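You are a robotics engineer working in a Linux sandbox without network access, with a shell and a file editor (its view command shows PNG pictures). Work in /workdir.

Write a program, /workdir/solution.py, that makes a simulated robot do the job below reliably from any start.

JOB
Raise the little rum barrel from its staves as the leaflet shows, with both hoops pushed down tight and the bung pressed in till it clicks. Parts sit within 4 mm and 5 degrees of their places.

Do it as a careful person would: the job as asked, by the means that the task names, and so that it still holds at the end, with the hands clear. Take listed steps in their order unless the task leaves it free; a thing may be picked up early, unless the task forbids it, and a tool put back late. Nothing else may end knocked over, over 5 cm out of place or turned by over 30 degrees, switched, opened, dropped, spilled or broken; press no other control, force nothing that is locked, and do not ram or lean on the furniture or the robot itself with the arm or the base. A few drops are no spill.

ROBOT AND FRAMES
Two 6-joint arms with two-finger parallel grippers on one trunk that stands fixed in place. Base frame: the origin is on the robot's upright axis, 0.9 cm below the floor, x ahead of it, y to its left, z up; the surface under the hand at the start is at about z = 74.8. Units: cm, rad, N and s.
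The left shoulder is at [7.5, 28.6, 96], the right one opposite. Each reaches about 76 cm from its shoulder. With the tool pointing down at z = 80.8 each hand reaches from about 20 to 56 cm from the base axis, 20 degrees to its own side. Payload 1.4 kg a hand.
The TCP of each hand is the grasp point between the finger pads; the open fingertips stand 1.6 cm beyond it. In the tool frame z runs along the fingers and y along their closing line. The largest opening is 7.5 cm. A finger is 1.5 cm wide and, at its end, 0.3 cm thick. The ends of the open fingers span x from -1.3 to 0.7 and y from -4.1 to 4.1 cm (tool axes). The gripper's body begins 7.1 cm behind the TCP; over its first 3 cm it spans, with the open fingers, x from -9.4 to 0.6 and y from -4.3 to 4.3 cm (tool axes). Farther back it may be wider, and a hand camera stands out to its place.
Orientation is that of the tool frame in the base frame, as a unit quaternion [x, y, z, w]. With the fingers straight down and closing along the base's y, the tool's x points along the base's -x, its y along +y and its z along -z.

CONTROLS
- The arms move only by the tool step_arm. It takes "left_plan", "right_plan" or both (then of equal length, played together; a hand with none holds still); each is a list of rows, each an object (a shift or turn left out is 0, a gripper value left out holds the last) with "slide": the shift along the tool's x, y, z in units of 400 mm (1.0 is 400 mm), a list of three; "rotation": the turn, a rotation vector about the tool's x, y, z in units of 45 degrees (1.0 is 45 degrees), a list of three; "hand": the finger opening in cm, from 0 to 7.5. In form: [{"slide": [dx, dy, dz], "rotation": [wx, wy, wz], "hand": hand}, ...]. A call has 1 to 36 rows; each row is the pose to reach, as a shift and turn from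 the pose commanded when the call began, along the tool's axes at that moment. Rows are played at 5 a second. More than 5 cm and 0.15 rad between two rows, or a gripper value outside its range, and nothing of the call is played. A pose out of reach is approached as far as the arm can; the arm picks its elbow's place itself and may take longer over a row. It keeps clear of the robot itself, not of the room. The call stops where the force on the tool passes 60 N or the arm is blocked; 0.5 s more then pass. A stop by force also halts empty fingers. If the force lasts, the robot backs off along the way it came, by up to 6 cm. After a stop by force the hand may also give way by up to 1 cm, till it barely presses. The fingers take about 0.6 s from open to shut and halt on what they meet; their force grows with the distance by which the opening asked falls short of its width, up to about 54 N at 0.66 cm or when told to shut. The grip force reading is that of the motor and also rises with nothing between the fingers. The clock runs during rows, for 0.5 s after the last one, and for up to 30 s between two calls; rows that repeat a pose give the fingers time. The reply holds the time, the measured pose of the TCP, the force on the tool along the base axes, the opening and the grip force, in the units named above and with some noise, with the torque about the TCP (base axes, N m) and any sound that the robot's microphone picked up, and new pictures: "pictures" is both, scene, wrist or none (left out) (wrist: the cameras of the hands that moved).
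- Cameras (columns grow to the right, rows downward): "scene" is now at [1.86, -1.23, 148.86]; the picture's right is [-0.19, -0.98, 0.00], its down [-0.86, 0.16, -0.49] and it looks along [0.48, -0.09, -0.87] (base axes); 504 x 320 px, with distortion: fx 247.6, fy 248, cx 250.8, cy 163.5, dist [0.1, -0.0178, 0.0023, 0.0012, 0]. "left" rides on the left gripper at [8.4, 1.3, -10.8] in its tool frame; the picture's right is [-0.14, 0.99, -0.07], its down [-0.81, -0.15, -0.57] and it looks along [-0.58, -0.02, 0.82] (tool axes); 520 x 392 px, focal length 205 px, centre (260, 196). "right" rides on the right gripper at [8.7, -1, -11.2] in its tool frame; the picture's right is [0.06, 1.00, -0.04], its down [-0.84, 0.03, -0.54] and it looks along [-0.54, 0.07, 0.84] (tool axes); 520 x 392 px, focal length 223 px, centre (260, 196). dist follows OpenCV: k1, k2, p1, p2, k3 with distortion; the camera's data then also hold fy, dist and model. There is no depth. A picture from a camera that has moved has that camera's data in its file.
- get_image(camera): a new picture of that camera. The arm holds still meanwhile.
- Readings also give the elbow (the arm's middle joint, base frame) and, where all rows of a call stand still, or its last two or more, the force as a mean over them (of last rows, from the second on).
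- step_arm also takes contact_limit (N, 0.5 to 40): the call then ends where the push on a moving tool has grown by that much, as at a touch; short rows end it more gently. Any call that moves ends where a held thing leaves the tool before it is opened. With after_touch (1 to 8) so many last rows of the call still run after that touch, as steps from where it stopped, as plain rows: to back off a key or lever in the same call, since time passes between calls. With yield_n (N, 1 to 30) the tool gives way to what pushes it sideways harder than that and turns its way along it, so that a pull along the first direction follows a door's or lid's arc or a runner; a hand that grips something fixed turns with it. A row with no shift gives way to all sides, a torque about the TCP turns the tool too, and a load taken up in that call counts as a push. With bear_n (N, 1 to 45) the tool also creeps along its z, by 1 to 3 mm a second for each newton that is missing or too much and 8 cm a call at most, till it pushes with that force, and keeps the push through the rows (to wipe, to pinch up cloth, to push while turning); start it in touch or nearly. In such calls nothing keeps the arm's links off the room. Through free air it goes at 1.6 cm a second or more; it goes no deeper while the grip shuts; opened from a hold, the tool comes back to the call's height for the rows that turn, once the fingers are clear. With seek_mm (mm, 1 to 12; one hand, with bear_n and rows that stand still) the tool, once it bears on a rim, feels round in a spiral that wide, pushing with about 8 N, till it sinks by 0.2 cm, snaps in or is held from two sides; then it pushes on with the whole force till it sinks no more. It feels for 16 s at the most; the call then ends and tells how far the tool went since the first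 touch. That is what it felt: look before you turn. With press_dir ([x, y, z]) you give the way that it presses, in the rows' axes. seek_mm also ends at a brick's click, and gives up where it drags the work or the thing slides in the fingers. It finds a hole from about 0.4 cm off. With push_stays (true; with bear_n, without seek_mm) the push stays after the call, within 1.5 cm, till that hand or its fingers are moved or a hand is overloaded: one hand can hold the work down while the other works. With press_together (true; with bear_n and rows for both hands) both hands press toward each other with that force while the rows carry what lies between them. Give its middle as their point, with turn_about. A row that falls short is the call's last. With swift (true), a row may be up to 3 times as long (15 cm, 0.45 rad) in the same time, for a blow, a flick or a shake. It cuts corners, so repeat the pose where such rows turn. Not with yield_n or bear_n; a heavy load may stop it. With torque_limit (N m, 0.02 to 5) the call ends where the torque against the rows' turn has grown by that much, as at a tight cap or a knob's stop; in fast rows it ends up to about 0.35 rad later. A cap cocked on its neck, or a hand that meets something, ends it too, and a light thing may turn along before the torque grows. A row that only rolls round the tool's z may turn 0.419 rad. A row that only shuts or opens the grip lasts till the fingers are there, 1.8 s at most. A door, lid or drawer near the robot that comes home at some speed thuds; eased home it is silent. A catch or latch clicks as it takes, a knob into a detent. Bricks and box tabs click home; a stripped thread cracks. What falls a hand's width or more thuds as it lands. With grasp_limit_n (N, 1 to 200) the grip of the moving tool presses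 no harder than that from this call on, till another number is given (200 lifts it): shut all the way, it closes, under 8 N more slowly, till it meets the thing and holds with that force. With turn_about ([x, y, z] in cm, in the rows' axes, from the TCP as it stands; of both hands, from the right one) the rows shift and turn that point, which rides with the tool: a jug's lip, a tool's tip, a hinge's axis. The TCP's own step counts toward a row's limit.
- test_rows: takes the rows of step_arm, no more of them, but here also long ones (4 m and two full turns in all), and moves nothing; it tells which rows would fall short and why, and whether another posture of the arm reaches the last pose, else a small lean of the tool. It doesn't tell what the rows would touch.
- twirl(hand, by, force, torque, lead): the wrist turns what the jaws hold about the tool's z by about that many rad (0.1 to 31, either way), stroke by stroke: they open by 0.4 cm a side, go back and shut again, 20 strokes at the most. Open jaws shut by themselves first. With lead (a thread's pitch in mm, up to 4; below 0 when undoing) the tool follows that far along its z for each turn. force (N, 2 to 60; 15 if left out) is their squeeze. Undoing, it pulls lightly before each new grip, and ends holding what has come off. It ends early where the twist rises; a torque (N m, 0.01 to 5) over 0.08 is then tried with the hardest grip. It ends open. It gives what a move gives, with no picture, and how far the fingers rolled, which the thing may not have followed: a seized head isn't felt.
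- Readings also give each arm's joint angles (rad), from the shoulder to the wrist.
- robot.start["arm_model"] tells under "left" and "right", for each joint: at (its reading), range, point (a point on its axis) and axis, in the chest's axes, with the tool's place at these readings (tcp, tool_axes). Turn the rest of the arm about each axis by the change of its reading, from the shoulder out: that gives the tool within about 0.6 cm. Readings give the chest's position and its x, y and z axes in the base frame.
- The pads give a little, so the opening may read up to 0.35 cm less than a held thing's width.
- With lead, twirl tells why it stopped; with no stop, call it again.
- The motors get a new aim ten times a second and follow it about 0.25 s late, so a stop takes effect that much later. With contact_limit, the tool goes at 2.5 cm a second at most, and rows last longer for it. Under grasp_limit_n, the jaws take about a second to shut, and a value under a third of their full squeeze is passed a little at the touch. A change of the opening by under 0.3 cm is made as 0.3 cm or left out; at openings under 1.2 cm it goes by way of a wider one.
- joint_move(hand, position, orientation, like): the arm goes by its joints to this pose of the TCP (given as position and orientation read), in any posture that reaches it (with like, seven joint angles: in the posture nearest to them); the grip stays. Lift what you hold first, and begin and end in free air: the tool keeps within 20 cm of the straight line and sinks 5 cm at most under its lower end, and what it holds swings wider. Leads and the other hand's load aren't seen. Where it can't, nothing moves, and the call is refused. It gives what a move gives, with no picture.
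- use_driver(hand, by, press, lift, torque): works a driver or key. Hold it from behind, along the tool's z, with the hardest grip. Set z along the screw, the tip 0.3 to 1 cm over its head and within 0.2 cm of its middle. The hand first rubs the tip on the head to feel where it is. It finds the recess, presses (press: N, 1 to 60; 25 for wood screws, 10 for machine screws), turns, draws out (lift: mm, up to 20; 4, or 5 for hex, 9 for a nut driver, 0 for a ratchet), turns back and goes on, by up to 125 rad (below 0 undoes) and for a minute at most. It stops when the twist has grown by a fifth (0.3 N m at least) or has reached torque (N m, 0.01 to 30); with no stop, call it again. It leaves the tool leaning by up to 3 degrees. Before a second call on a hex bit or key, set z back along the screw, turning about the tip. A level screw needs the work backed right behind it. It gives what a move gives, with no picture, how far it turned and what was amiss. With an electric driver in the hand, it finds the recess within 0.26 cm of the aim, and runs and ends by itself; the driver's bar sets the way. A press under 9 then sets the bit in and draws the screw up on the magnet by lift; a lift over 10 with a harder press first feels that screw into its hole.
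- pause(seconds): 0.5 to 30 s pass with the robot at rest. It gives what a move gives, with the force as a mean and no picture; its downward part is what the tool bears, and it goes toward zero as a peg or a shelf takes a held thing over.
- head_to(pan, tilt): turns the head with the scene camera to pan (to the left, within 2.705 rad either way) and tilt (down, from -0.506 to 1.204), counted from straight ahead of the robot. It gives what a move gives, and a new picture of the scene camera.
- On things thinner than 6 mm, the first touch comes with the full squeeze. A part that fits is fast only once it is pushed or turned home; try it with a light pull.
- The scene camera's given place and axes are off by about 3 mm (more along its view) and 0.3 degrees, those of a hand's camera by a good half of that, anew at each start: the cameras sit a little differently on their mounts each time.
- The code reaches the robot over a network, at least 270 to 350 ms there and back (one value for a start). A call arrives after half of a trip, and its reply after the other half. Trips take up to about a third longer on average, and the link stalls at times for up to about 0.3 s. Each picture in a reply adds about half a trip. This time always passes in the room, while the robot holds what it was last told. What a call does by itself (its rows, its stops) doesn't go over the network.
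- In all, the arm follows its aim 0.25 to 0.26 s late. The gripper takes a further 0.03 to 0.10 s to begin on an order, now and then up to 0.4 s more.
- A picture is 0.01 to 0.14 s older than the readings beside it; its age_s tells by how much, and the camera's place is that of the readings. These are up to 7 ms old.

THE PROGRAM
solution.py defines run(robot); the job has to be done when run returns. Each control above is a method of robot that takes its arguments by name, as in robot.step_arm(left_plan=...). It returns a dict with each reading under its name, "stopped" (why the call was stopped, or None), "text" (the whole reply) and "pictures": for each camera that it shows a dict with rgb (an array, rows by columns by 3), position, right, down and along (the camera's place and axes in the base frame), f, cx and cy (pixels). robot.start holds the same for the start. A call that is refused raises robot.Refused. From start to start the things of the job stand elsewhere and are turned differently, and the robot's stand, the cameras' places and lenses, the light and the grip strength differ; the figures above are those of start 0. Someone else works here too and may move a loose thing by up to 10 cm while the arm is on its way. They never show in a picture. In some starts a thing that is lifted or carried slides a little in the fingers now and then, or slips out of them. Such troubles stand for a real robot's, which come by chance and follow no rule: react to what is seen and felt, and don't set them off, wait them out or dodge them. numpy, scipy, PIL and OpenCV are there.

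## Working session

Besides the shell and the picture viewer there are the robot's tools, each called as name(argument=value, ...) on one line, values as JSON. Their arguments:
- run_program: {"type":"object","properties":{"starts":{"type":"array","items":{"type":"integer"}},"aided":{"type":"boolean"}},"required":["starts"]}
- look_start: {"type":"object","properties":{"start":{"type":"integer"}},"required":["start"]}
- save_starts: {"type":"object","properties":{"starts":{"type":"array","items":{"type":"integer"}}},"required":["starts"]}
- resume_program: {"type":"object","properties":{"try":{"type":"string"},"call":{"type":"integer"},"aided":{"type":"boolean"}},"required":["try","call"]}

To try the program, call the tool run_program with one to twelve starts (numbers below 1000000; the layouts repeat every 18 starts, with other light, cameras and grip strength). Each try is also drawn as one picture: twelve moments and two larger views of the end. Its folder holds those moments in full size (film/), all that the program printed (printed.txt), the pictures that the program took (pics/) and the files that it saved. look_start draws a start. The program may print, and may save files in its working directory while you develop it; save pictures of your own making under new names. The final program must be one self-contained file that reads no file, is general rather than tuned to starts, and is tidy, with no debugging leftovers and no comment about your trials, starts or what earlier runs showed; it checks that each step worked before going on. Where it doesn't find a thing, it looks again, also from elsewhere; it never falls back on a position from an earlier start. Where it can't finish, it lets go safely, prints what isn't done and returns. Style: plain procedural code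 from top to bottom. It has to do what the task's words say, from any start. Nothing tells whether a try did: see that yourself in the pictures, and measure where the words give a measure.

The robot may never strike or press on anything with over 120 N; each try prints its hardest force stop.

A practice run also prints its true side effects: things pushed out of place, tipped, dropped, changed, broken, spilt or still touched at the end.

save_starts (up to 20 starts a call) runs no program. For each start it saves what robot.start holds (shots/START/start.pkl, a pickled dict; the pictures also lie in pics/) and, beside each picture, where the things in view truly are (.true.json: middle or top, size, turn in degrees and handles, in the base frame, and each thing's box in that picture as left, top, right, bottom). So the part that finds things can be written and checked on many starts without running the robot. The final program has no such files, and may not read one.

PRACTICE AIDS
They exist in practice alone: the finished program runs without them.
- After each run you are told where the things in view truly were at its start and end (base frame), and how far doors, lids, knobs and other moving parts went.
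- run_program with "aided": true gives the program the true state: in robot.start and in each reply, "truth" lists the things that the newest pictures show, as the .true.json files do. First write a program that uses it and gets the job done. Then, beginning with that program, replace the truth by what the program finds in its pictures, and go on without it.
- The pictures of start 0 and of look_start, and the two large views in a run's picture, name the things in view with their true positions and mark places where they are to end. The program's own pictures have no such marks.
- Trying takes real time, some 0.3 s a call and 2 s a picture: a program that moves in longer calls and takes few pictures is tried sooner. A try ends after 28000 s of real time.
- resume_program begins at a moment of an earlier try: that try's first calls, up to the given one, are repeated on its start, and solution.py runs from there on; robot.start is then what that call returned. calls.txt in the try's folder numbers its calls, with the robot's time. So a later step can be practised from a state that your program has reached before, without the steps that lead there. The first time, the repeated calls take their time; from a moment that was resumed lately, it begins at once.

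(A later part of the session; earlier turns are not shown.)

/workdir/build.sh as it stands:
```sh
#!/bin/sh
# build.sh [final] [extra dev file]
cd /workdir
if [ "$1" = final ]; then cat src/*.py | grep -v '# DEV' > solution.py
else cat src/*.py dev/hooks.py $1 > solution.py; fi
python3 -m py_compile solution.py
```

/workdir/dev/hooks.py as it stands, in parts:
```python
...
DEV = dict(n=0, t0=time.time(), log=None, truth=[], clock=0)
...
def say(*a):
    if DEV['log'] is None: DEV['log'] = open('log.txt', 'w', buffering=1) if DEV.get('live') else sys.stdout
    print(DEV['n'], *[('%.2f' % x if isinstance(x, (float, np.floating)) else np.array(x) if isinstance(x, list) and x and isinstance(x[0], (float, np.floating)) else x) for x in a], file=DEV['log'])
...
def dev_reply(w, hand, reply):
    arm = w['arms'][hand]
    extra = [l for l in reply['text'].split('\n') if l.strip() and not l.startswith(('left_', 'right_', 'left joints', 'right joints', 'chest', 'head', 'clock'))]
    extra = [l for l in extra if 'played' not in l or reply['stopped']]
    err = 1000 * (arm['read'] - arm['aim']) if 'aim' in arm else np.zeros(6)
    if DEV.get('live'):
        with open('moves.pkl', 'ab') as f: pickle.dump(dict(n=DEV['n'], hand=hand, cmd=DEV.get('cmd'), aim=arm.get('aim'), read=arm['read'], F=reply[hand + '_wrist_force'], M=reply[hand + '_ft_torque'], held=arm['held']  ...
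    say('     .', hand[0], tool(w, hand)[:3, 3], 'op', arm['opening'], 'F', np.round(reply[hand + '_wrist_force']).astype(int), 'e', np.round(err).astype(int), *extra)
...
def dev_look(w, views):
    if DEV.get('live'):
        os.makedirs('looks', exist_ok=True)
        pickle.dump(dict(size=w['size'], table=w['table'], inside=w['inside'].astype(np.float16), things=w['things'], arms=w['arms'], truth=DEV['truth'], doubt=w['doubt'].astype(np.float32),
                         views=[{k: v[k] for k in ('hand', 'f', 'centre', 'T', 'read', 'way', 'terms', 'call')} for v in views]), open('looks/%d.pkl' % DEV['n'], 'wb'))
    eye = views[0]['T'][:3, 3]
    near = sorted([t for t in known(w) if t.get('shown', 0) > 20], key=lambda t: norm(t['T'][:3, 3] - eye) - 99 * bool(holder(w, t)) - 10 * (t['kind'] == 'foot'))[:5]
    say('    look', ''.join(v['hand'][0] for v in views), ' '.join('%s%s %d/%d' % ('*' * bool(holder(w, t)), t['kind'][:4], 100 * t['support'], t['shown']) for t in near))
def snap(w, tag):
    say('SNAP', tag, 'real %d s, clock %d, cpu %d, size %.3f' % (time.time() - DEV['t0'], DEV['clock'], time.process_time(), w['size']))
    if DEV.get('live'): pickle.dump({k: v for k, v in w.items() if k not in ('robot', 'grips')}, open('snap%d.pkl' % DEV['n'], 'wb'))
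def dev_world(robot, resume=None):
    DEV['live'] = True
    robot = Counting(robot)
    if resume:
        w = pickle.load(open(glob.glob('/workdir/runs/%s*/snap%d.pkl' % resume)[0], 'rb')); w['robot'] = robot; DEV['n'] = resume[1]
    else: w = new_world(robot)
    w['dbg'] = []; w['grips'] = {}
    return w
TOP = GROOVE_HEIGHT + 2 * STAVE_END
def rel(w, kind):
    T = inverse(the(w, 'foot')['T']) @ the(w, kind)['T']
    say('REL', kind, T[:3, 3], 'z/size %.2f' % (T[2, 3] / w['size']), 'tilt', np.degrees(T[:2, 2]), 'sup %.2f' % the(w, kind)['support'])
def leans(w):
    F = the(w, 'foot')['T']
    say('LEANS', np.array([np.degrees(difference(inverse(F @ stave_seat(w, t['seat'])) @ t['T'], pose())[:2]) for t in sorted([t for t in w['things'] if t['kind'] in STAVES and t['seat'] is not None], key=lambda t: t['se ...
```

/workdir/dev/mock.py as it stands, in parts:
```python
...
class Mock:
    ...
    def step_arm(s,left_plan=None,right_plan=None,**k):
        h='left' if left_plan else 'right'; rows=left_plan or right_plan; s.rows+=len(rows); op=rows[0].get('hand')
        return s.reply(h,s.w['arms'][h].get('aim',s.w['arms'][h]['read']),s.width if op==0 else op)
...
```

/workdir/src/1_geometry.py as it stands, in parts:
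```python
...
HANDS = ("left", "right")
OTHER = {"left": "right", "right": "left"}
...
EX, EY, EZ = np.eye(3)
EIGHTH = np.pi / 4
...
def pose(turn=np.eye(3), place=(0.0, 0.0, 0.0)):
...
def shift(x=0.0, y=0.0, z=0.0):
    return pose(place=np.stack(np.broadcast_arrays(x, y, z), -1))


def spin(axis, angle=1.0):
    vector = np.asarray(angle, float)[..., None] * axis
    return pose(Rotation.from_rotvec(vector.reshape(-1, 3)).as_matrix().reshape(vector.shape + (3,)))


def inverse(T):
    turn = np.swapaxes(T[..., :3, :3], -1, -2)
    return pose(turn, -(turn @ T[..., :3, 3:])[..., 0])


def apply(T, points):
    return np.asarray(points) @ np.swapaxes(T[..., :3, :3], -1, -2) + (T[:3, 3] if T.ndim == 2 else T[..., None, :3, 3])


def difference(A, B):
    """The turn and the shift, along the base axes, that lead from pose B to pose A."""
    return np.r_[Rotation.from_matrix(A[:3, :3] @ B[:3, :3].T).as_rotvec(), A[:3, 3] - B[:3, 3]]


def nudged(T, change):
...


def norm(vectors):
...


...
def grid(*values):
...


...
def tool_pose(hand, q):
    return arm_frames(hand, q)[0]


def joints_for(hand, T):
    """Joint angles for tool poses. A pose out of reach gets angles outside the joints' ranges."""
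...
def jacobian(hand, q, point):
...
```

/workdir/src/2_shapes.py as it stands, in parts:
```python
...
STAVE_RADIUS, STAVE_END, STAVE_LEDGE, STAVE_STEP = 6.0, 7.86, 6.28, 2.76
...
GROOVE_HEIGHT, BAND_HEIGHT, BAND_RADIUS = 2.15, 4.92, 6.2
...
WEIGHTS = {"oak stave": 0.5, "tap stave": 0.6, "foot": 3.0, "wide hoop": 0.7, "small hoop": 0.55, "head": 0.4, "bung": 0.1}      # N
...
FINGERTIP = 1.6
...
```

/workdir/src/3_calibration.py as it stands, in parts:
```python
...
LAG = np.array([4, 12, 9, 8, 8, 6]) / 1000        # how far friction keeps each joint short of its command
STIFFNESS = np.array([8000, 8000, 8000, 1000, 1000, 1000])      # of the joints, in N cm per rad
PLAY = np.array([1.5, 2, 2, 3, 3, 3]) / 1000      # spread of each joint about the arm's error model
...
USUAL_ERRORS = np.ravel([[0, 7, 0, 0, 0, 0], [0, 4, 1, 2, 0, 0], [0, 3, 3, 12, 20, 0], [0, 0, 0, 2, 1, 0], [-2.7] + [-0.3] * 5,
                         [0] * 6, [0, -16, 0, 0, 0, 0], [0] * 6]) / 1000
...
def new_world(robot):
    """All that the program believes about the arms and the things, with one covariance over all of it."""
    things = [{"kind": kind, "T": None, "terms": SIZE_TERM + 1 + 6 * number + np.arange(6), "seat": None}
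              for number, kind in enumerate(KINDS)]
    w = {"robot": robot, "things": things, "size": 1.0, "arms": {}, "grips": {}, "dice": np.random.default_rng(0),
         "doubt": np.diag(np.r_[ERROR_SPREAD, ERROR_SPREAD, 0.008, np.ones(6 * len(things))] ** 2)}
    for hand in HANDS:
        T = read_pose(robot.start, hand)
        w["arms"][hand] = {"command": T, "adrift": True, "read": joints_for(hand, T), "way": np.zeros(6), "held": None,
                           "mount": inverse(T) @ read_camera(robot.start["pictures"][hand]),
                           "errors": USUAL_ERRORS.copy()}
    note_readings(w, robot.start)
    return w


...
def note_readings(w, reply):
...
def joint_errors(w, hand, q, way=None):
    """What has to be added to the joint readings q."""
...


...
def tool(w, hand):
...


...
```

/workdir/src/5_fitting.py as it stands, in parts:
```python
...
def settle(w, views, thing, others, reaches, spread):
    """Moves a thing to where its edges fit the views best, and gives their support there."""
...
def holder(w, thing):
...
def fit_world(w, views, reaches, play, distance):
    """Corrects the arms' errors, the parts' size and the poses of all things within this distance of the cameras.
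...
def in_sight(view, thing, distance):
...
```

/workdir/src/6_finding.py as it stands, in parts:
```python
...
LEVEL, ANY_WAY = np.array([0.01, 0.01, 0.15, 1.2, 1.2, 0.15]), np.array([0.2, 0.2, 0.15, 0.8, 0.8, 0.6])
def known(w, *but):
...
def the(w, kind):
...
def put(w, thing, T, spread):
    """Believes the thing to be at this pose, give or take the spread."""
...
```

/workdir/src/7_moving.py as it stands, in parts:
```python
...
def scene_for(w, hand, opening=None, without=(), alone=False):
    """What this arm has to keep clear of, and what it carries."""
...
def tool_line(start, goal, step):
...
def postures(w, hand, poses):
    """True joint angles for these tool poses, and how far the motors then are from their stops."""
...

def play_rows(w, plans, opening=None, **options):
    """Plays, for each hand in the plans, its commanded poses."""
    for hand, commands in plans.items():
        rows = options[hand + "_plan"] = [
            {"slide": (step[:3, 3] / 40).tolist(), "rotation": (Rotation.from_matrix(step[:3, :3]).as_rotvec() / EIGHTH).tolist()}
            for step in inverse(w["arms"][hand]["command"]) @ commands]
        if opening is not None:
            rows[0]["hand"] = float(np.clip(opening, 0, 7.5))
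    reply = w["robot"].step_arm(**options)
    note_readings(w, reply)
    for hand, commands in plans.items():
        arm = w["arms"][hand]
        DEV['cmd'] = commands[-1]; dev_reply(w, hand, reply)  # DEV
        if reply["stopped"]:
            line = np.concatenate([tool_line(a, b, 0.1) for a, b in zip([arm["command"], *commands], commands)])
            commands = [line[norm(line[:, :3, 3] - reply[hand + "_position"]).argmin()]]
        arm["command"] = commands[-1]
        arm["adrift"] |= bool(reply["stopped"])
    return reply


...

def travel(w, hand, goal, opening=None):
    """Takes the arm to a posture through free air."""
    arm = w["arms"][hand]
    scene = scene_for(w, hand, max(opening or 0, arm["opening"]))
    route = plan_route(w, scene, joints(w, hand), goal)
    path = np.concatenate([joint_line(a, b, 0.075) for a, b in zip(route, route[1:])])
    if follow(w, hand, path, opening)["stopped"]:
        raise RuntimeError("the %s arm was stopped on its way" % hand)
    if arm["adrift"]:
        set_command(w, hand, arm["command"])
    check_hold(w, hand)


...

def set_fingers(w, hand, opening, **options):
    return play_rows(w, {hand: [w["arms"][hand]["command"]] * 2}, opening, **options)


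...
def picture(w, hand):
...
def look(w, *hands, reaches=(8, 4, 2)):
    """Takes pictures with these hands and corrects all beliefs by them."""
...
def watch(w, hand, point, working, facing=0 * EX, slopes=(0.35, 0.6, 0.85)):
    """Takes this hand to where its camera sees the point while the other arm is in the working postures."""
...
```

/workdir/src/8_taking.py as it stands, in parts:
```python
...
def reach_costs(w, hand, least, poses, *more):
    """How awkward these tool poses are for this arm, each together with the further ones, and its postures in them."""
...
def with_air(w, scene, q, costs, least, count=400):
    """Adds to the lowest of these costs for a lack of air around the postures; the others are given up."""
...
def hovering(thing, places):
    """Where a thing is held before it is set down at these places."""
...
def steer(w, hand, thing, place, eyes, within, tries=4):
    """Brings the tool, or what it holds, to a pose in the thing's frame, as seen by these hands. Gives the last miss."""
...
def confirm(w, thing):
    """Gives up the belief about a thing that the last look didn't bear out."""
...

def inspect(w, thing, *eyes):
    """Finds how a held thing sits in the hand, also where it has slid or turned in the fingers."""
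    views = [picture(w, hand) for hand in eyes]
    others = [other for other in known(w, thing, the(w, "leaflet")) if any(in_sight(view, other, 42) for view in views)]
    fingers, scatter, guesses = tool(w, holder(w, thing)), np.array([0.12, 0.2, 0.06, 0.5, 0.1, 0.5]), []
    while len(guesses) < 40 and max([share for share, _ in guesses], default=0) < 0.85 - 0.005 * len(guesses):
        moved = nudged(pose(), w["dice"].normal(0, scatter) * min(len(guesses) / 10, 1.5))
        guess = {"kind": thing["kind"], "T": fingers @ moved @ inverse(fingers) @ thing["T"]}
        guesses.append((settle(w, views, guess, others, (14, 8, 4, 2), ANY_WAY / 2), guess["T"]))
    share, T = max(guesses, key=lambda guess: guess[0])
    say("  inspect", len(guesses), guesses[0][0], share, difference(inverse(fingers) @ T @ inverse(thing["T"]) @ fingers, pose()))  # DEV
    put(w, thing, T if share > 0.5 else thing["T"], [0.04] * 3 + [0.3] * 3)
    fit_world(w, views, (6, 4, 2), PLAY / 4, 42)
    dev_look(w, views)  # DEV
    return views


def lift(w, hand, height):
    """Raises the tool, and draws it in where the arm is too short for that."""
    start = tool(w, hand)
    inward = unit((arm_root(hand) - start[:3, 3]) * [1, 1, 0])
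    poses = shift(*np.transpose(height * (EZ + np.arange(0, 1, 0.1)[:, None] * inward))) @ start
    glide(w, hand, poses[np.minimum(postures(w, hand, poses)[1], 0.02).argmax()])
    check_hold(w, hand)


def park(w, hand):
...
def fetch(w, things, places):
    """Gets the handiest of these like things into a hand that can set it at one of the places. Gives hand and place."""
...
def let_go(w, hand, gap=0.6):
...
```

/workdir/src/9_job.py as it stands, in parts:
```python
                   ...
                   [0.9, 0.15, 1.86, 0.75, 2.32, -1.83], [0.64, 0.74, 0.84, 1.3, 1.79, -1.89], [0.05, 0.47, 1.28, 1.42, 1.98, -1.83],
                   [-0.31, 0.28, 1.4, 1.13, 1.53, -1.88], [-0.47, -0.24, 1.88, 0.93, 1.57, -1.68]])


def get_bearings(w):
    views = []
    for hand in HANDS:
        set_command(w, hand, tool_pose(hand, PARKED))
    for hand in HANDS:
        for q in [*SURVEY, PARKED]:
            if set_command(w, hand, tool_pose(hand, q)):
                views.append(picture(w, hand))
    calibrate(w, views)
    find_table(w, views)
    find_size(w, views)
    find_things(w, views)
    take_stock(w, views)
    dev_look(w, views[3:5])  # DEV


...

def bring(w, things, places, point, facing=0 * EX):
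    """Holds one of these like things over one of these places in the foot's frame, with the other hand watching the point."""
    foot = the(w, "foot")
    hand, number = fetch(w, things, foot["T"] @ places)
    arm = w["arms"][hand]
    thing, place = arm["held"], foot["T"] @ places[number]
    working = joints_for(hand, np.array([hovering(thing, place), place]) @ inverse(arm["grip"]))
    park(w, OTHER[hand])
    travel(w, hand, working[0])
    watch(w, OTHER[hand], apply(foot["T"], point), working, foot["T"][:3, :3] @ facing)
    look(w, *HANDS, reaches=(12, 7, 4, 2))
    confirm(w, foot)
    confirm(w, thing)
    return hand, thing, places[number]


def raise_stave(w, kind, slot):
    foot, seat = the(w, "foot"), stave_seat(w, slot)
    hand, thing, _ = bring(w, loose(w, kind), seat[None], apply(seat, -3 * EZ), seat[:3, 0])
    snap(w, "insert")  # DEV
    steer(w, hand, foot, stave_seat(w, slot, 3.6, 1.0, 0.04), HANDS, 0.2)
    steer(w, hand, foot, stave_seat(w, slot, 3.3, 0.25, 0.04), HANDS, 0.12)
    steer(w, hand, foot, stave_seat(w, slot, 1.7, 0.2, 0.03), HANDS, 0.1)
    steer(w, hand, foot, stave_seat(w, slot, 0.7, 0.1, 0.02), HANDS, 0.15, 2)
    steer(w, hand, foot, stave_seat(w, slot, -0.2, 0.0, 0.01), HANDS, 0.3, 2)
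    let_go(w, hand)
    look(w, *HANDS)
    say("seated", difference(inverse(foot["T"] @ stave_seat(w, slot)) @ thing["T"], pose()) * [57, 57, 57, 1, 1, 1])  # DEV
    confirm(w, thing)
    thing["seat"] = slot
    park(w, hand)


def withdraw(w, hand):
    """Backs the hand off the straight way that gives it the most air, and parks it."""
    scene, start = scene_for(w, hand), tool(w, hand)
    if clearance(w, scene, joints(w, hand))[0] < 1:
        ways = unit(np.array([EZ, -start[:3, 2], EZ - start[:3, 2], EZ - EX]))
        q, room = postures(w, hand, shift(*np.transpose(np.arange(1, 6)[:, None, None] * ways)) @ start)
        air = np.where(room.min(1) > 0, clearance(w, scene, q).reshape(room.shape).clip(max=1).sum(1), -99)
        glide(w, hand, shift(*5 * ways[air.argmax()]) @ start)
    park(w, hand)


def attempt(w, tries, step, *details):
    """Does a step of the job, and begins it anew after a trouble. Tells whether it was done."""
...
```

```bash
cd /workdir && grep -v -E "look" runs/029*/log.txt | cut -c1-150 
```

```text
1003      . l [ 34.98  41.07 105.77] op 0.00 F [4 2 3] e [ 35  70 -43   5 -68 103]
1004      . l [ 32.76  42.87 106.61] op 0.00 F [1 0 2] e [ 2  0 -6  4 -1  1]
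1005      . r [44.57 -8.13 98.09] op 0.00 F [-2  0 -3] e [ 0 -3 12 -4  3  1]
1006      . r [ 32.64 -42.9  106.5 ] op 0.00 F [ 5 -1  3] e [ 3 -5  1  0  9  2]
1006 placing [1.2  1.21]
1006 take head [27.16 -1.99 74.61] right costs [inf  7.] grip [-0.47 -0.47  2.4 ] [ 0.37  0.37 -0.85] 5.09
1007      . r [27.41 -5.48 81.07] op 5.07 F [0 0 1] e [-1  4  1 10 -2 -8]
1009      . r [27.18 -3.91 78.51] op 5.07 F [-1 -3  1] e [ 0  2  7 -2  3  2]
1010   steer right miss 0.45 [0.35 0.26 0.13] [-0.07  0.28  0.63]
1011      . r [27.2  -3.84 78.53] op 5.07 F [ 1  0 -1] e [-1  2  5 -2 -2 -3]
1012   steer right miss 0.34 [0.23 0.23 0.09] [-0.24  0.09  0.  ]
1013      . r [27.23 -2.75 77.11] op 5.07 F [-1 -2  2] e [-2 -5  4  1  0  2]
1014   steer right miss 0.20 [ 0.04 -0.01 -0.19] [ 0.29 -0.09  0.23]
1015      . r [27.32 -2.66 77.14] op 5.07 F [ 0 -1  0] e [ 0 -2 -3  7  2  0]
1016   steer right miss 0.14 [ 0.02 -0.01 -0.13] [0.12 0.   0.14]
1017      . r [27.3  -2.63 77.13] op 3.03 F [-4 -2  2] e [ 1 -1 -4  6  3  1]
1018      . r [27.26 -2.67 83.04] op 3.03 F [-1  0 -3] e [-2  1  3 -3 -4 -2]
1019   inspect 1 0.90 0.90 [-0.   -0.    0.   -0.05 -0.01  0.06]
1019 SNAP held real 321 s, clock 1611, cpu 1, size 0.993
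1020      . r [41.17 -2.   96.95] op 3.03 F [0 1 0] e [ 2  4 -7  6  6 -1]
1021      . l [49.19  4.41 96.98] op 0.00 F [1 1 0] e [-2  3  0 22  3 -6]
1023 SNAP over real 339 s, clock 1627, cpu 2, size 0.993
1024      . r [41.09 -1.99 95.94] op 3.03 F [0 1 1] e [ 1 -1 -4  6  0 -1]
1026   steer right miss 0.14 [-0.08 -0.05  0.1 ] [-0.1  -0.05  0.08]
1027      . r [41.09 -2.01 95.93] op 3.03 F [-1 -1  0] e [ 1 -1 -3  6  1  0]
1029   steer right miss 0.15 [-0.09 -0.02  0.11] [-0.07  0.03 -0.17]
1029 REL head [ 0.09  0.02 18.68] z/size 18.82 tilt [-0.03 -0.07] sup 0.92
1030      . r [41.08 -2.07 95.36] op 3.03 F [1 1 1] e [ 1 -2  1  3  3 -5]
1032   steer right miss 0.10 [-0.07 -0.04  0.04] [-0.22 -0.02  0.2 ]
1032 REL head [ 0.07  0.04 18.11] z/size 18.24 tilt [ 0.02 -0.22] sup 0.87
1033      . r [41.29 -1.7  94.97] op 3.03 F [2 2 6] e [  1  -5 -11   0  -7   4]
1035   steer right miss 0.85 [0.06 0.46 0.63] [ 1.33 -0.22 -0.04]
1036      . r [41.31 -1.72 94.99] op 3.03 F [2 1 5] e [  1  -8  -7  -6 -10   2]
1038   steer right miss 0.85 [0.04 0.46 0.64] [ 1.2  -0.25  0.04]
1038 REL head [-0.04 -0.46 17.8 ] z/size 17.94 tilt [0.25 1.2 ] sup 0.86
1039      . r [41.53 -1.51 95.01] op 3.03 F [2 1 6] e [  0 -17 -17  -7 -13   1]
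1041   steer right miss 1.70 [0.15 0.68 1.4 ] [ 1.97 -0.85  0.29]
1041 REL head [-0.15 -0.68 17.87] z/size 18.00 tilt [0.85 1.97] sup 0.90
1042      . r [41.64 -1.39 95.03] op 3.03 F [-1  0  8] e [  1 -20 -31   4 -13   4]
1044   steer right miss 2.29 [0.25 0.84 1.93] [ 2.31 -1.17  0.12]
1045      . r [41.95 -1.17 94.97] op 3.03 F [2 2 8] e [  1 -22 -19 -25 -12   6]
1047   steer right miss 2.60 [0.63 1.29 1.89] [ 3.45 -1.85  0.24]
1047 REL head [-0.63 -1.29 17.86] z/size 17.99 tilt [1.84 3.46] sup 0.90
1047 SNAP down real 381 s, clock 1645, cpu 4, size 0.993
1048      . r [42.12 -1.13 94.95] op 3.75 F [0 1 7] e [  1 -23 -13 -37  -5   5]
1049      . r [40.42 -2.32 97.52] op 3.72 F [3 2 1] e [ 2  1  7 -6  0  1]
1051 REL head [-0.66 -1.27 17.79] z/size 17.92 tilt [0.29 0.27] sup 0.87
1051 LEANS [[0.2, 0.0, -0.4, -0.1, 0.1, 0.7, 0.8, 0.5], [-0.2, -0.5, -0.0, 0.1, 0.8, 0.5, 0.1, -0.1]]
1051 SNAP dropped real 388 s, clock 1649, cpu 4, size 0.993
1052      . l [ 32.69  42.9  106.61] op 0.00 F [-1 -2 -3] e [ 0 -4 -4  2  2  0]
1053      . r [ 32.48 -42.78 106.26] op 3.72 F [-1  0 -2] e [ 0 -6  9  1 -1 -1]
1053 placing [1.37 1.43]
1053 take small hoop [42.16 43.46 74.51] left costs [7.7 inf] grip [-3.23 -4.4   2.03] [ 0.31 -0.43 -0.85] 2.10
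1054      . l [37.28 41.5  80.87] op 2.10 F [0 0 2] e [ 1 -1 -1  4  3  1]
1056      . l [38.13 39.96 78.11] op 2.10 F [1 1 0] e [2 1 1 3 1 2]
1057   steer left miss 0.19 [ 0.09 -0.13  0.1 ] [ 0.24  0.12 -0.09]
1058      . l [38.65 39.22 76.54] op 2.10 F [-2  1  5] e [-3 -3  2  4 -2 -2]
1059   steer left miss 0.14 [ 0.09 -0.07 -0.09] [-0.02 -0.03 -0.23]
1060      . l [38.7  39.2  76.54] op 0.21 F [-2  1  2] e [-2 -3  2  1  0  2]
1061      . l [38.57 39.13 82.43] op 0.21 F [-2 -1 -2] e [0 3 1 2 2 6]
1062   inspect 4 0.83 0.83 [-0.    0.    0.01  0.16  0.07 -0.06]
1062 SNAP held real 410 s, clock 1679, cpu 6, size 0.993
1063      . l [ 36.53  -5.97 109.08] op 0.21 F [-2  2 -1] e [  29 -173 -137  126  -18  -35]
1064      . l [38.78 -6.14 97.23] op 0.21 F [-4  4 -4] e [ 0  1  8 -1  6  4]
1065      . r [ 49.38 -10.85  97.88] op 3.72 F [-8  0  0] e [ 1  4 -5  5  6 -5]
1067 SNAP over real 430 s, clock 1696, cpu 7, size 0.993
1068      . l [38.93 -6.08 95.24] op 0.21 F [ 2 -2  1] e [-1 -1 -5  9  0 -3]
1070   steer left miss 0.23 [0.08 0.16 0.1 ] [ 0.26 -0.09 -0.12]
1071      . l [38.94 -6.21 95.23] op 0.21 F [-1  1 -1] e [-2 -1 -2  2 -2 -1]
1073   steer left miss 0.19 [0.1  0.08 0.12] [ 0.07 -0.16 -0.1 ]
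1074      . l [38.94 -6.2  95.22] op 0.21 F [-3  2 -1] e [-2 -2  0  1 -1 -3]
1076   steer left miss 0.19 [0.1  0.09 0.11] [ 0.08 -0.17 -0.12]
1076 REL small hoop [-0.08 -0.11 18.55] z/size 18.69 tilt [0.15 0.12] sup 0.81
1077      . l [39.01 -6.26 94.84] op 0.21 F [0 1 1] e [-2 -4 -8  6  0 -3]
1079   steer left miss 0.81 [0.23 0.01 0.63] [ 1.07 -1.18  0.14]
1080      . l [38.99 -6.27 94.81] op 0.21 F [ 3 -3  2] e [ 1 -5 -8  4 24 -5]
1082   steer left miss 0.81 [0.25 0.02 0.57] [ 1.35 -1.83  0.1 ]
1083      . l [39.15 -6.17 94.7 ] op 0.21 F [ 2 -3  2] e [  2   0 -10   4  20  -9]
1085   steer left miss 0.83 [0.42 0.05 0.51] [ 1.34 -1.93  0.04]
1085 REL small hoop [-0.39 -0.16 18.25] z/size 18.38 tilt [1.52 1.79] sup 0.83
1086      . l [39.35 -6.13 94.54] op 0.21 F [ 5 -4  5] e [ -3  -4 -13   0  13  -6]
1088   steer left miss 0.95 [0.59 0.08 0.63] [-0.68 -0.77  0.36]
1089      . l [39.4  -6.07 94.5 ] op 0.21 F [0 2 2] e [ -8  -5 -10  -1   4  -3]
1091   steer left miss 0.94 [0.58 0.08 0.62] [-0.72 -0.69  0.62]
1092      . l [39.39 -6.11 94.55] op 0.21 F [ 3 -1  4] e [ -9  -4 -12  -1   1  -3]
1094   steer left miss 0.88 [0.55 0.03 0.59] [-0.63 -0.59  0.3 ]
1094 REL small hoop [-0.52 -0.17 17.83] z/size 17.96 tilt [ 0.73 -0.45] sup 0.86
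1094 SNAP down real 495 s, clock 1717, cpu 9, size 0.993
1095      . l [39.18 -6.25 94.43] op 0.81 F [2 0 2] e [ -3  -2 -12   1   2  -3]
1096      . l [38.07 -4.66 97.23] op 0.81 F [ 2 -2  0] e [-2  6 -6  6 -1  0]
1098 REL small hoop [-0.34 -0.08 17.3 ] z/size 17.42 tilt [-4.24 -4.56] sup 0.75
1098 LEANS [[0.0, -0.2, -0.2, -0.3, -0.4, 0.7, 0.8, 0.2], [-0.5, 0.1, -0.1, -0.1, 0.2, 0.7, 0.2, -0.4]]
1098 SNAP dropped real 505 s, clock 1721, cpu 9, size 0.993
```

```bash
cd /workdir && python3 dev/lk.py 29 4 1.6 1032-:130,30,360,240 1035-:130,30,360,240 1079-:130,30,360,240 1098-:130,30,360,240
```

```text
(no output)
```

View /workdir/pics/m.png

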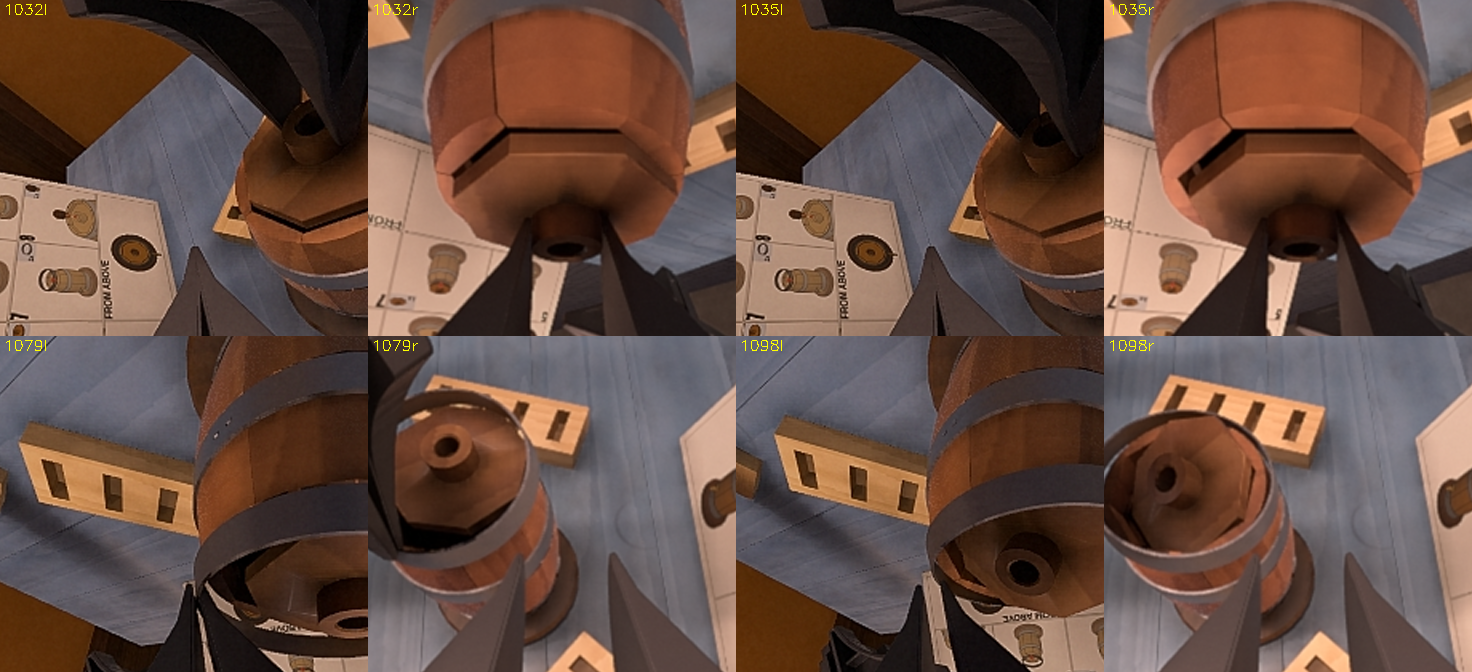

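```bash
cd /workdir && python3 - <<'E'
p='src/7_moving.py'; s=open(p).read()
a=s.index('def play_rows'); b=s.index('def travel(')
s=s[:a]+'''def play_rows(w, hand, commands, opening=None):
    arm = w["arms"][hand]
    rows = [{"slide": (step[:3, 3] / 40).tolist(), "rotation": (Rotation.from_matrix(step[:3, :3]).as_rotvec() / EIGHTH).tolist()}
            for step in inverse(arm["command"]) @ commands]
    if opening is not None:
        rows[0]["hand"] = float(np.clip(opening, 0, 7.5))
    reply = w["robot"].step_arm(**{hand + "_plan": rows})
    note_readings(w, reply)
    DEV['cmd'] = commands[-1]; dev_reply(w, hand, reply)  # DEV
    if reply["stopped"]:
        line = np.concatenate([tool_line(a, b, 0.1) for a, b in zip([arm["command"], *commands], commands)])
        arm.update(command=line[norm(line[:, :3, 3] - reply[hand + "_position"]).argmin()], adrift=True)
        raise RuntimeError("the %s arm was stopped: %s" % (hand, reply["stopped"]))
    arm["command"] = commands[-1]
    return reply["text"]


def strain(w, hand, q, push):
    """How far the soft joints' commands have to lead them, to bear what the hand holds and to push so with the fingertips."""
    arm, T = w["arms"][hand], tool_pose(hand, q)
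    torque = push @ jacobian(hand, q, apply(T, FINGERTIP * EZ))[3:]
    if arm["held"]:
        torque += WEIGHTS[arm["held"]["kind"]] * jacobian(hand, q, (T @ arm["grip"])[:3, 3])[5]
    return torque / STIFFNESS


def follow(w, hand, path, opening=None, push=0 * EZ):
    """Goes through these true postures, leading each joint by what friction, load and push hold back. Gives the replies' text."""
    arm = w["arms"][hand]
    at, way, lead, commands = arm["read"], arm["way"], np.zeros(6), [arm["command"]]
    errors = joint_errors(w, hand, at)
    for q, arm["push"] in zip(path, np.linspace(arm["push"] * push.any(), push, len(path) + 1)[1:]):
        errors = joint_errors(w, hand, q - joint_errors(w, hand, q - errors, way), way)
        way, lead = np.clip(way + (q - errors - at) / 0.003, -1, 1), np.clip(lead + 2.5 * (q - errors - at), -LAG, LAG)
        at = q - errors
        commands.extend(tool_line(commands[-1], tool_pose(hand, at + lead + strain(w, hand, q, arm["push"])), 2.1))
    arm["aim"] = at  # DEV
    return "".join(play_rows(w, hand, commands[first:first + 36], opening) for first in range(1, len(commands), 36))


def glide(w, hand, *poses, step=0.7, push=0 * EZ):
    """Moves the tool along straight lines through these poses."""
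    line = np.concatenate([tool_line(a, b, step) for a, b in zip((tool(w, hand),) + poses, poses)])
    path, room = postures(w, hand, np.repeat(line, 1 + push.any() * 4 // len(line), 0))
    if room.min() < -0.05:
        raise RuntimeError("out of the %s arm's reach" % hand)
    return follow(w, hand, path, push=push)


def bear(w, hand, push, *poses):
    """Pushes with this force while the tool passes over these poses, at whatever height it has got to."""
    sunk = tool(w, hand)[2, 3] - poses[0][2, 3]
    return glide(w, hand, *shift(0, 0, sunk) @ poses, step=0.3, push=push)


'''+s[b:]
s=s.replace('''    if follow(w, hand, path, opening)["stopped"]:
        raise RuntimeError("the %s arm was stopped on its way" % hand)
''','''    follow(w, hand, path, opening)
''')
s=s.replace('''def set_fingers(w, hand, opening, **options):
    return play_rows(w, {hand: [w["arms"][hand]["command"]] * 2}, opening, **options)''','''def set_fingers(w, hand, opening):
    play_rows(w, hand, [w["arms"][hand]["command"]] * 2, opening)''')
open(p,'w').write(s)
p='src/3_calibration.py'; s=open(p).read()
s=s.replace('"errors": USUAL_ERRORS.copy()}','"errors": USUAL_ERRORS.copy(), "push": np.zeros(3)}')
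open(p,'w').write(s)
p='dev/hooks.py'; s=open(p).read()
s=s.replace("    w['dbg'] = []; w['grips'] = {}\n","    w['dbg'] = []; w['grips'] = {}\n    for a in w['arms'].values(): a.setdefault('push', np.zeros(3))\n")
open(p,'w').write(s)
E
cp dev/r3.py dev/r3_old.py
cat > dev/r3.py <<'E'
RESUME = ('029',1023)
def run(robot):
    w = dev_world(robot, RESUME)
    try:
        foot = the(w, 'foot'); thing = the(w, 'head'); hand = holder(w, thing); place = w['place']; arm = w['arms'][hand]
        def at(ahead, height, tilt, aside=0, yaw=0):
            return place @ shift(ahead, aside, height) @ spin(EZ, yaw) @ spin(EY, tilt)
        def tools(*P): return foot['T'] @ np.array(P) @ inverse(arm['grip'])
        d = (foot['T'] @ place)[:3, 0]
        steer(w, hand, foot, at(-0.6, 2.7, 0.15), HANDS, 0.15, 3); rel(w, 'head')
        steer(w, hand, foot, at(-0.6, 1.9, 0.15), HANDS, 0.2, 1); rel(w, 'head')
        bear(w, hand, -3 * EZ, *tools(at(-0.6, 0, 0.15))); look(w, *HANDS); rel(w, 'head')
        bear(w, hand, -3 * EZ + d, *tools(at(-0.6, 0, 0.15), at(0.3, 0, 0.15))); look(w, *HANDS); rel(w, 'head')
        for tilt in (0.12, 0.05, 0, 0):
            bear(w, hand, -4 * EZ + d * tilt / 0.12, *tools(*[at(2 * tilt, 0, tilt, 0.3 * a, 0.04 * b) for a, b in ((1, 1), (-1, 1), (1, -1), (-1, -1), (0, 0))])); look(w, *HANDS); rel(w, 'head')
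        bear(w, hand, 0 * EZ, tool(w, hand))
        snap(w, 'down')
        let_go(w, hand)
        look(w, *HANDS, reaches=(12, 7, 4, 2)); rel(w, 'head'); leans(w)
        snap(w, 'dropped')
    except Exception:
        say(traceback.format_exc())
E
./build.sh dev/r3.py
```

```text
(no output)
```

resume_program(try="029_start15", call=1023, aided=true)

```text
start 15: the program ran to its end; ended at 1667 s after 32 calls; force stops 0; side effects: none; picture: runs/030_start15/film.png
truly, at the start (base frame, cm): barrel foot middle [41.9, -1.6, 77.1], turned -103.0 degrees; tap stave middle [26.6, 26.9, 76.1], turned 136.0 degrees; oak stave middle [58.6, 0.5, 75.7], turned 178.0 degrees; oak stave middle [24.4, 10.5, 75.7], turned 77.0 degrees; oak stave middle [52.4, 25.6, 75.7], turned 76.0 degrees; oak stave middle [48.6, -28.1, 75.7], turned -57.0 degrees; oak stave middle [28.5, -41.9, 75.7], turned 41.0 degrees; oak stave middle [28.8, -12.8, 75.7], turned -95.0 degrees; oak stave middle [59.1, -29.3, 76.5], turned -152.0 degrees; wide hoop middle [47.8, -40.3, 75.4], turned -76.0 degrees; small hoop middle [42.5, 43.4, 75.3], turned 172.0 degrees; barrel head middle [27.3, -2.0, 75.7], turned -84.0 degrees; barrel bung middle [21.9, -15.8, 75.9], turned -93.0 degrees; bung block middle [35.4, -35.9, 75.6], turned -67.0 degrees; stave block middle [41.5, 20.3, 76.1], turned -111.0 degrees; stave block middle [45.1, -19.2, 76.1], turned -45.0 degrees
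truly, at the end (base frame, cm): barrel foot middle [41.9, -1.6, 77.1], turned -103.0 degrees; tap stave middle [35.0, -0.1, 84.7], turned -103.0 degrees; oak stave middle [46.5, 1.2, 84.7], turned 122.0 degrees; oak stave middle [39.1, 2.9, 84.7], turned -148.0 degrees; oak stave middle [44.8, -6.2, 84.7], turned 32.0 degrees; oak stave middle [43.1, 3.5, 84.7], turned 167.0 degrees; oak stave middle [40.8, -6.9, 84.7], turned -13.0 degrees; oak stave middle [47.2, -2.8, 84.7], turned 77.0 degrees; oak stave middle [37.4, -4.5, 84.7], turned -58.0 degrees; wide hoop middle [41.9, -1.7, 88.4], turned -70.0 degrees; small hoop middle [42.5, 43.4, 75.3], turned 172.0 degrees; barrel head middle [41.9, -1.7, 92.1], turned -148.0 degrees; barrel bung middle [21.9, -15.8, 75.9], turned -93.0 degrees; stave block middle [45.1, -19.2, 76.1], turned -45.0 degrees; stave block middle [41.5, 20.3, 76.1], turned -111.0 degrees; leaflet middle [74.6, -6.2, 88.6], turned -91.0 degrees
```

```bash
cd /workdir && grep -v -E "look" runs/030*/log.txt | cut -c1-150 
```

```text
1024      . r [40.9  -2.   96.03] op 3.03 F [-6 -3 -4] e [1 2 3 0 2 2]
1026   steer right miss 0.19 [-0.03 -0.1  -0.13] [-0.28 -0.   -0.3 ]
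1027      . r [40.9  -1.94 96.09] op 3.03 F [-3 -3 -2] e [ 0  0  2 -1 -1 -3]
1029   steer right miss 0.05 [-0.02 -0.02 -0.03] [-0.05 -0.09  0.07]
1029 REL head [ 0.63  0.02 18.85] z/size 18.98 tilt [-8.47 -0.05] sup 0.93
1030      . r [40.87 -1.99 95.43] op 3.03 F [1 0 1] e [ 2 -2 -1  5  3  4]
1032   steer right miss 0.13 [-0.09 -0.03  0.06] [ 0.02  0.02 -0.22]
1032 REL head [ 0.68  0.03 18.14] z/size 18.27 tilt [-8.58  0.02] sup 0.89
1033      . r [40.72 -2.07 94.94] op 3.03 F [0 0 2] e [ 1  9  0 11 -2 -4]
1035 REL head [ 0.83  0.17 17.69] z/size 17.82 tilt [-9.2  -0.72] sup 0.88
1036      . r [41.77 -2.35 94.29] op 3.03 F [-7 -2 -1] e [-2 14 -1  5  0 -6]
1038 REL head [-0.18  0.15 17.02] z/size 17.15 tilt [-9.61 -0.58] sup 0.75
1039      . r [41.94 -2.29 93.99] op 3.03 F [-6 -4  1] e [ 3  7  0 -5  9 -6]
1041 REL head [-0.3  -0.01 16.78] z/size 16.91 tilt [-6.48  0.27] sup 0.84
1042      . r [41.65 -2.21 93.68] op 3.03 F [-4 -1  2] e [  2   0  12 -16   0  -5]
1044 REL head [-0.31  0.02 16.49] z/size 16.61 tilt [-3.11 -0.37] sup 0.94
1045      . r [41.21 -2.13 93.48] op 3.03 F [-3 -2  2] e [ 1  1  6 -5 -6  9]
1047 REL head [-0.1  -0.03 16.31] z/size 16.43 tilt [-0.48  0.14] sup 0.93
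1048      . r [41.13 -2.15 93.46] op 3.03 F [-3 -2  1] e [-1  1 -1  3 -9 -2]
1050 REL head [-0.03  0.04 16.32] z/size 16.44 tilt [-0.34  0.26] sup 0.91
1051      . r [41.15 -2.1  93.51] op 3.03 F [1 1 0] e [-1 -2  4 -5 -1  1]
1051 SNAP down real 129 s, clock 1662, cpu 2, size 0.993
1052      . r [41.14 -2.1  93.52] op 3.72 F [0 0 0] e [ 3 -2  3 -4  1  0]
1053      . r [39.48 -3.09 96.21] op 3.72 F [ 2  1 -1] e [ 2  2  8 -5  3  4]
1055 REL head [ 0.    0.08 16.27] z/size 16.39 tilt [0.15 0.05] sup 0.90
1055 LEANS [[0.1, -0.2, -0.4, -0.1, 0.3, 0.9, 0.6, 0.4], [-0.2, -0.3, 0.4, 0.3, 0.7, 0.1, -0.2, -0.4]]
1055 SNAP dropped real 134 s, clock 1666, cpu 3, size 0.993
```

```bash
cd /workdir && python3 - <<'E'
p='src/8_taking.py'; s=open(p).read()
a=s.index('def inspect('); b=s.index('def lift(')
s=s[:a]+'''def relocate(w, thing, guesses, *eyes):
    """Finds a thing that may have jumped to near any of these poses, the likeliest first."""
    views, found = [picture(w, hand) for hand in eyes], []
    others = [other for other in known(w, thing, the(w, "leaflet")) if any(in_sight(view, other, 42) for view in views)]
    for T in guesses:
        guess = {"kind": thing["kind"], "T": T}
        found.append((settle(w, views, guess, others, (14, 8, 4, 2), ANY_WAY / 2), guess["T"]))
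        share, T = max(found, key=lambda pair: pair[0])
        if share > 0.85 - 0.005 * len(found):
            break
    say("  inspect", len(found), found[0][0], share, difference(T, thing["T"]))  # DEV
    put(w, thing, T if share > 0.5 else thing["T"], [0.04] * 3 + [0.3] * 3)
    fit_world(w, views, (6, 4, 2), PLAY / 4, 42)
    dev_look(w, views)  # DEV
    return views


def inspect(w, thing, *eyes):
    """Finds how a held thing sits in the hand, also where it has slid or turned in the fingers."""
    fingers = tool(w, holder(w, thing))
    slips = w["dice"].normal(0, [0.12, 0.2, 0.06, 0.5, 0.1, 0.5], (40, 6)) * np.minimum(np.arange(40) / 10, 1.5)[:, None]
    return relocate(w, thing, [fingers @ nudged(pose(), slip) @ inverse(fingers) @ thing["T"] for slip in slips], *eyes)


'''+s[b:]
open(p,'w').write(s)
p='src/9_job.py'; s=open(p).read()
s=s.replace('''def withdraw(''','''def seat_of(w, kind, rise=0.0, yaw=0.0):
    """In the foot's frame: a hoop, the head or the bung in its place, or so far above it."""
    return shift(0, 0, w["size"] * SEAT_HEIGHTS[kind] + rise) @ spin(EZ, yaw)


def off_seat(w, thing):
    """How far a hoop, the head or the bung is above its place, how far beside it, and how much it is tilted."""
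    T = inverse(the(w, "foot")["T"] @ seat_of(w, thing["kind"])) @ thing["T"]
    say("  off seat", thing["kind"], T[2, 3], T[:2, 3], np.degrees(T[:2, 2]), thing["support"])  # DEV
    return T[2, 3], norm(T[:2, 3]), norm(T[:2, 2])


def find_on_barrel(w, thing):
    """Finds a part that may have sunk or tilted on its way down to its place."""
    foot = the(w, "foot")["T"]
    now = inverse(foot @ seat_of(w, thing["kind"])) @ thing["T"]
    rise, bearing = grid(np.linspace(0, now[2, 3], 5)[:-1], np.arange(0, 6.2, 1.05))
    tilt = np.minimum(rise, now[2, 3] - rise) / 6
    guesses = seat_of(w, thing["kind"], rise, bearing) @ spin(EY, tilt) @ spin(EZ, np.arctan2(now[1, 0], now[0, 0]) - bearing)
    relocate(w, thing, np.r_[[thing["T"]], foot @ guesses[5:]], *HANDS)
    confirm(w, thing)


def plan_press(w, thing, pressed):
    """The hand and its pose, in the foot's frame, for pressing a part where it stands high, away from the sides just pressed."""
    foot, (radius, height) = the(w, "foot")["T"], w["size"] * np.array(PRESSED_AT[thing["kind"]])
    bearing, lean, slant, yaw = grid(np.arange(0, 6.2, 0.26), [-0.1, 0, 0.1, 0.2], np.arange(-0.45, 0.5, 0.15), np.arange(-0.9, 1, 0.3))
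    out = spin(EZ, bearing)[:, :3, 0]
    now = inverse(foot) @ thing["T"]
    spots = now[:3, 3] + height * now[:3, 2] + radius * (out - np.outer(out @ now[:3, 2], now[:3, 2]))
    tools = shift(*spots.T) @ spin(EZ, bearing) @ spin(EY, np.pi + lean) @ spin(EX, slant) @ spin(EZ, yaw) @ shift(0, 0, -FINGERTIP)
    own = 3 * abs(lean) + 4 * slant ** 2 + 0.7 * yaw ** 2 - 4 * spots[:, 2] / (np.ptp(spots[:, 2]) + 0.4)
    own += sum(weight * out @ side for weight, side in zip((1, 0.7), pressed[::-1]))
    options = []
    for hand in HANDS:
        costs, q = reach_costs(w, hand, 0.06, *(foot @ shift(0, 0, up) @ tools for up in (0, -1.5, 3)))
        costs = with_air(w, scene_for(w, hand, 0, [thing], alone=True), q, costs + own, -0.6)
        options.append((costs.min(), hand, tools[costs.argmin()], out[costs.argmin()]))
    cost, *plan = min(options, key=lambda option: option[0])
    if np.isinf(cost):
        raise RuntimeError("no hand can press on the %s" % thing["kind"])
    return plan


def press(w, thing, force, pressed):
    """Presses a part down with the shut fingertips, and notes the side. Gives the replies' text."""
    foot, text = the(w, "foot"), ""
    hand, place, side = plan_press(w, thing, pressed)
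    say("press", thing["kind"], hand, foot["T"][:3, :3] @ side, (foot["T"] @ place)[:3, 2])  # DEV
    pressed.append(side)
    take_posts(w, hand, shift(0, 0, 3) @ place, place, place[:3, 3] * [0.5, 0.5, 1] - 2 * EZ, side, 0)
    steer(w, hand, foot, shift(0, 0, 0.7) @ place, HANDS, 0.15, 3)
    glide(w, hand, foot["T"] @ shift(0, 0, -0.4) @ place, step=0.3)
    for push in (2, 4, 6, 9, 15, (15 + force) / 2, force, force):
        text += bear(w, hand, -push * EZ, foot["T"] @ place)
        tip = apply(inverse(foot["T"] @ seat_of(w, thing["kind"])) @ tool(w, hand), FINGERTIP * EZ)
        say("  tip", push, norm(tip[:2]), tip[2] - w["size"] * PRESSED_AT[thing["kind"]][1])  # DEV
        if tip[2] < w["size"] * PRESSED_AT[thing["kind"]][1] - 1.0 or "click" in text:
            break
    bear(w, hand, -EZ, foot["T"] @ place)
    glide(w, hand, shift(0, 0, 4) @ tool(w, hand))
    find_on_barrel(w, thing)
    return text


def fit_hoop(w, kind):
    foot, thing, pressed = the(w, "foot"), the(w, kind), []
    if holder(w, thing) or off_seat(w, thing)[1] > 1.5:
        hand, _, place = bring(w, [thing], shift(0, 0, w["size"] * BARREL_TOP - 0.5) @ spin(EZ, np.arange(0, 6.2, 0.26)), BARREL_TOP * EZ)
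        for height, within in ((1.6, 0.3), (0.8, 0.12), (0.3, 0.3), (0, 0.4)):
            steer(w, hand, foot, shift(0, 0, height) @ place, HANDS, within, 3)
        let_go(w, hand)
        find_on_barrel(w, thing)
        snap(w, "laid on")  # DEV
    for _ in range(10):
        rise, aside, tilt = off_seat(w, thing)
        if len(pressed) >= 3 and rise + 6 * tilt < 0.3:
            thing["seat"] = kind
            return
        press(w, thing, 25, pressed)
        snap(w, "pressed")  # DEV
    raise RuntimeError("the %s would not go down" % kind)


def withdraw(''')
a=s.index('def bring('); b=s.index('def raise_stave')
s=s[:a]+'''def take_posts(w, hand, first, last, point, facing, opening=None):
    """Takes a hand to the first of the poses that it is to work in, and the other to watch the point; all in the foot's frame."""
    foot = the(w, "foot")
    working = joints_for(hand, foot["T"] @ np.array([first, last]))
    park(w, OTHER[hand])
    travel(w, hand, working[0], opening)
    watch(w, OTHER[hand], apply(foot["T"], point), working, foot["T"][:3, :3] @ facing)
    look(w, *HANDS, reaches=(12, 7, 4, 2))
    confirm(w, foot)


def bring(w, things, places, point, facing=0 * EX):
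    """Holds one of these like things over one of these places in the foot's frame. Gives hand, thing and place."""
    hand, number = fetch(w, things, the(w, "foot")["T"] @ places)
    thing, in_hand = w["arms"][hand]["held"], w["arms"][hand]["grip"]
    take_posts(w, hand, hovering(thing, places[number]) @ inverse(in_hand), places[number] @ inverse(in_hand), point, facing)
    confirm(w, thing)
    snap(w, "over")  # DEV
    return hand, thing, places[number]


'''+s[b:]
s=s.replace('    snap(w, "insert")  # DEV\n','')
s=s.replace('''

def get_bearings''','''
BARREL_TOP = GROOVE_HEIGHT + 2 * STAVE_END
SEAT_HEIGHTS = {"wide hoop": 12.8, "head": 16.35, "small hoop": 16.39, "bung": 17.28}
PRESSED_AT = {"wide hoop": (6.35, 1.76), "head": (3.0, 0.78), "small hoop": (5.9, 1.48), "bung": (0, 2.8)}     # radius, height


def get_bearings''',1).replace('-1.68]])\n\nBARREL','-1.68]])\nBARREL')
open(p,'w').write(s)
E
cat > dev/r3.py <<'E'
RESUME = ('030',1055)
def run(robot):
    w = dev_world(robot, RESUME)
    try:
        the(w, 'head')['seat'] = 'head'; the(w, 'wide hoop')['seat'] = 'wide hoop'
        attempt(w, 1, fit_hoop, 'small hoop')
    except Exception:
        say(traceback.format_exc())
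E
./build.sh dev/r3.py
```

```text
(no output)
```

resume_program(try="030_start15", call=1055, aided=true)

```text
start 15: the program ran to its end; ended at 1876 s after 106 calls; force stops 0; side effects: none; picture: runs/031_start15/film.png
truly, at the start (base frame, cm): barrel foot middle [41.9, -1.6, 77.1], turned -103.0 degrees; tap stave middle [26.6, 26.9, 76.1], turned 136.0 degrees; oak stave middle [58.6, 0.5, 75.7], turned 178.0 degrees; oak stave middle [24.4, 10.5, 75.7], turned 77.0 degrees; oak stave middle [52.4, 25.6, 75.7], turned 76.0 degrees; oak stave middle [48.6, -28.1, 75.7], turned -57.0 degrees; oak stave middle [28.5, -41.9, 75.7], turned 41.0 degrees; oak stave middle [28.8, -12.8, 75.7], turned -95.0 degrees; oak stave middle [59.1, -29.3, 76.5], turned -152.0 degrees; wide hoop middle [47.8, -40.3, 75.4], turned -76.0 degrees; small hoop middle [42.5, 43.4, 75.3], turned 172.0 degrees; barrel head middle [27.3, -2.0, 75.7], turned -84.0 degrees; barrel bung middle [21.9, -15.8, 75.9], turned -93.0 degrees; bung block middle [35.4, -35.9, 75.6], turned -67.0 degrees; stave block middle [41.5, 20.3, 76.1], turned -111.0 degrees; stave block middle [45.1, -19.2, 76.1], turned -45.0 degrees
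truly, at the end (base frame, cm): barrel foot middle [42.0, -1.6, 77.1], turned -103.0 degrees; tap stave middle [35.1, -0.1, 84.7], turned -103.0 degrees; oak stave middle [46.5, 1.2, 84.7], turned 122.0 degrees; oak stave middle [39.1, 2.9, 84.7], turned -148.0 degrees; oak stave middle [44.9, -6.2, 84.7], turned 32.0 degrees; oak stave middle [43.2, 3.5, 84.7], turned 167.0 degrees; oak stave middle [40.8, -6.9, 84.7], turned -13.0 degrees; oak stave middle [47.2, -2.8, 84.7], turned 77.0 degrees; oak stave middle [37.5, -4.5, 84.7], turned -58.0 degrees; wide hoop middle [42.0, -1.7, 88.4], turned -70.0 degrees; small hoop middle [42.1, -1.7, 91.7], turned -167.0 degrees; barrel head middle [42.0, -1.7, 92.1], turned -148.0 degrees; barrel bung middle [21.9, -15.8, 75.9], turned -93.0 degrees; stave block middle [41.5, 20.3, 76.1], turned -111.0 degrees; stave block middle [45.1, -19.2, 76.1], turned -45.0 degrees; leaflet middle [74.6, -6.2, 88.6], turned -91.0 degrees
```

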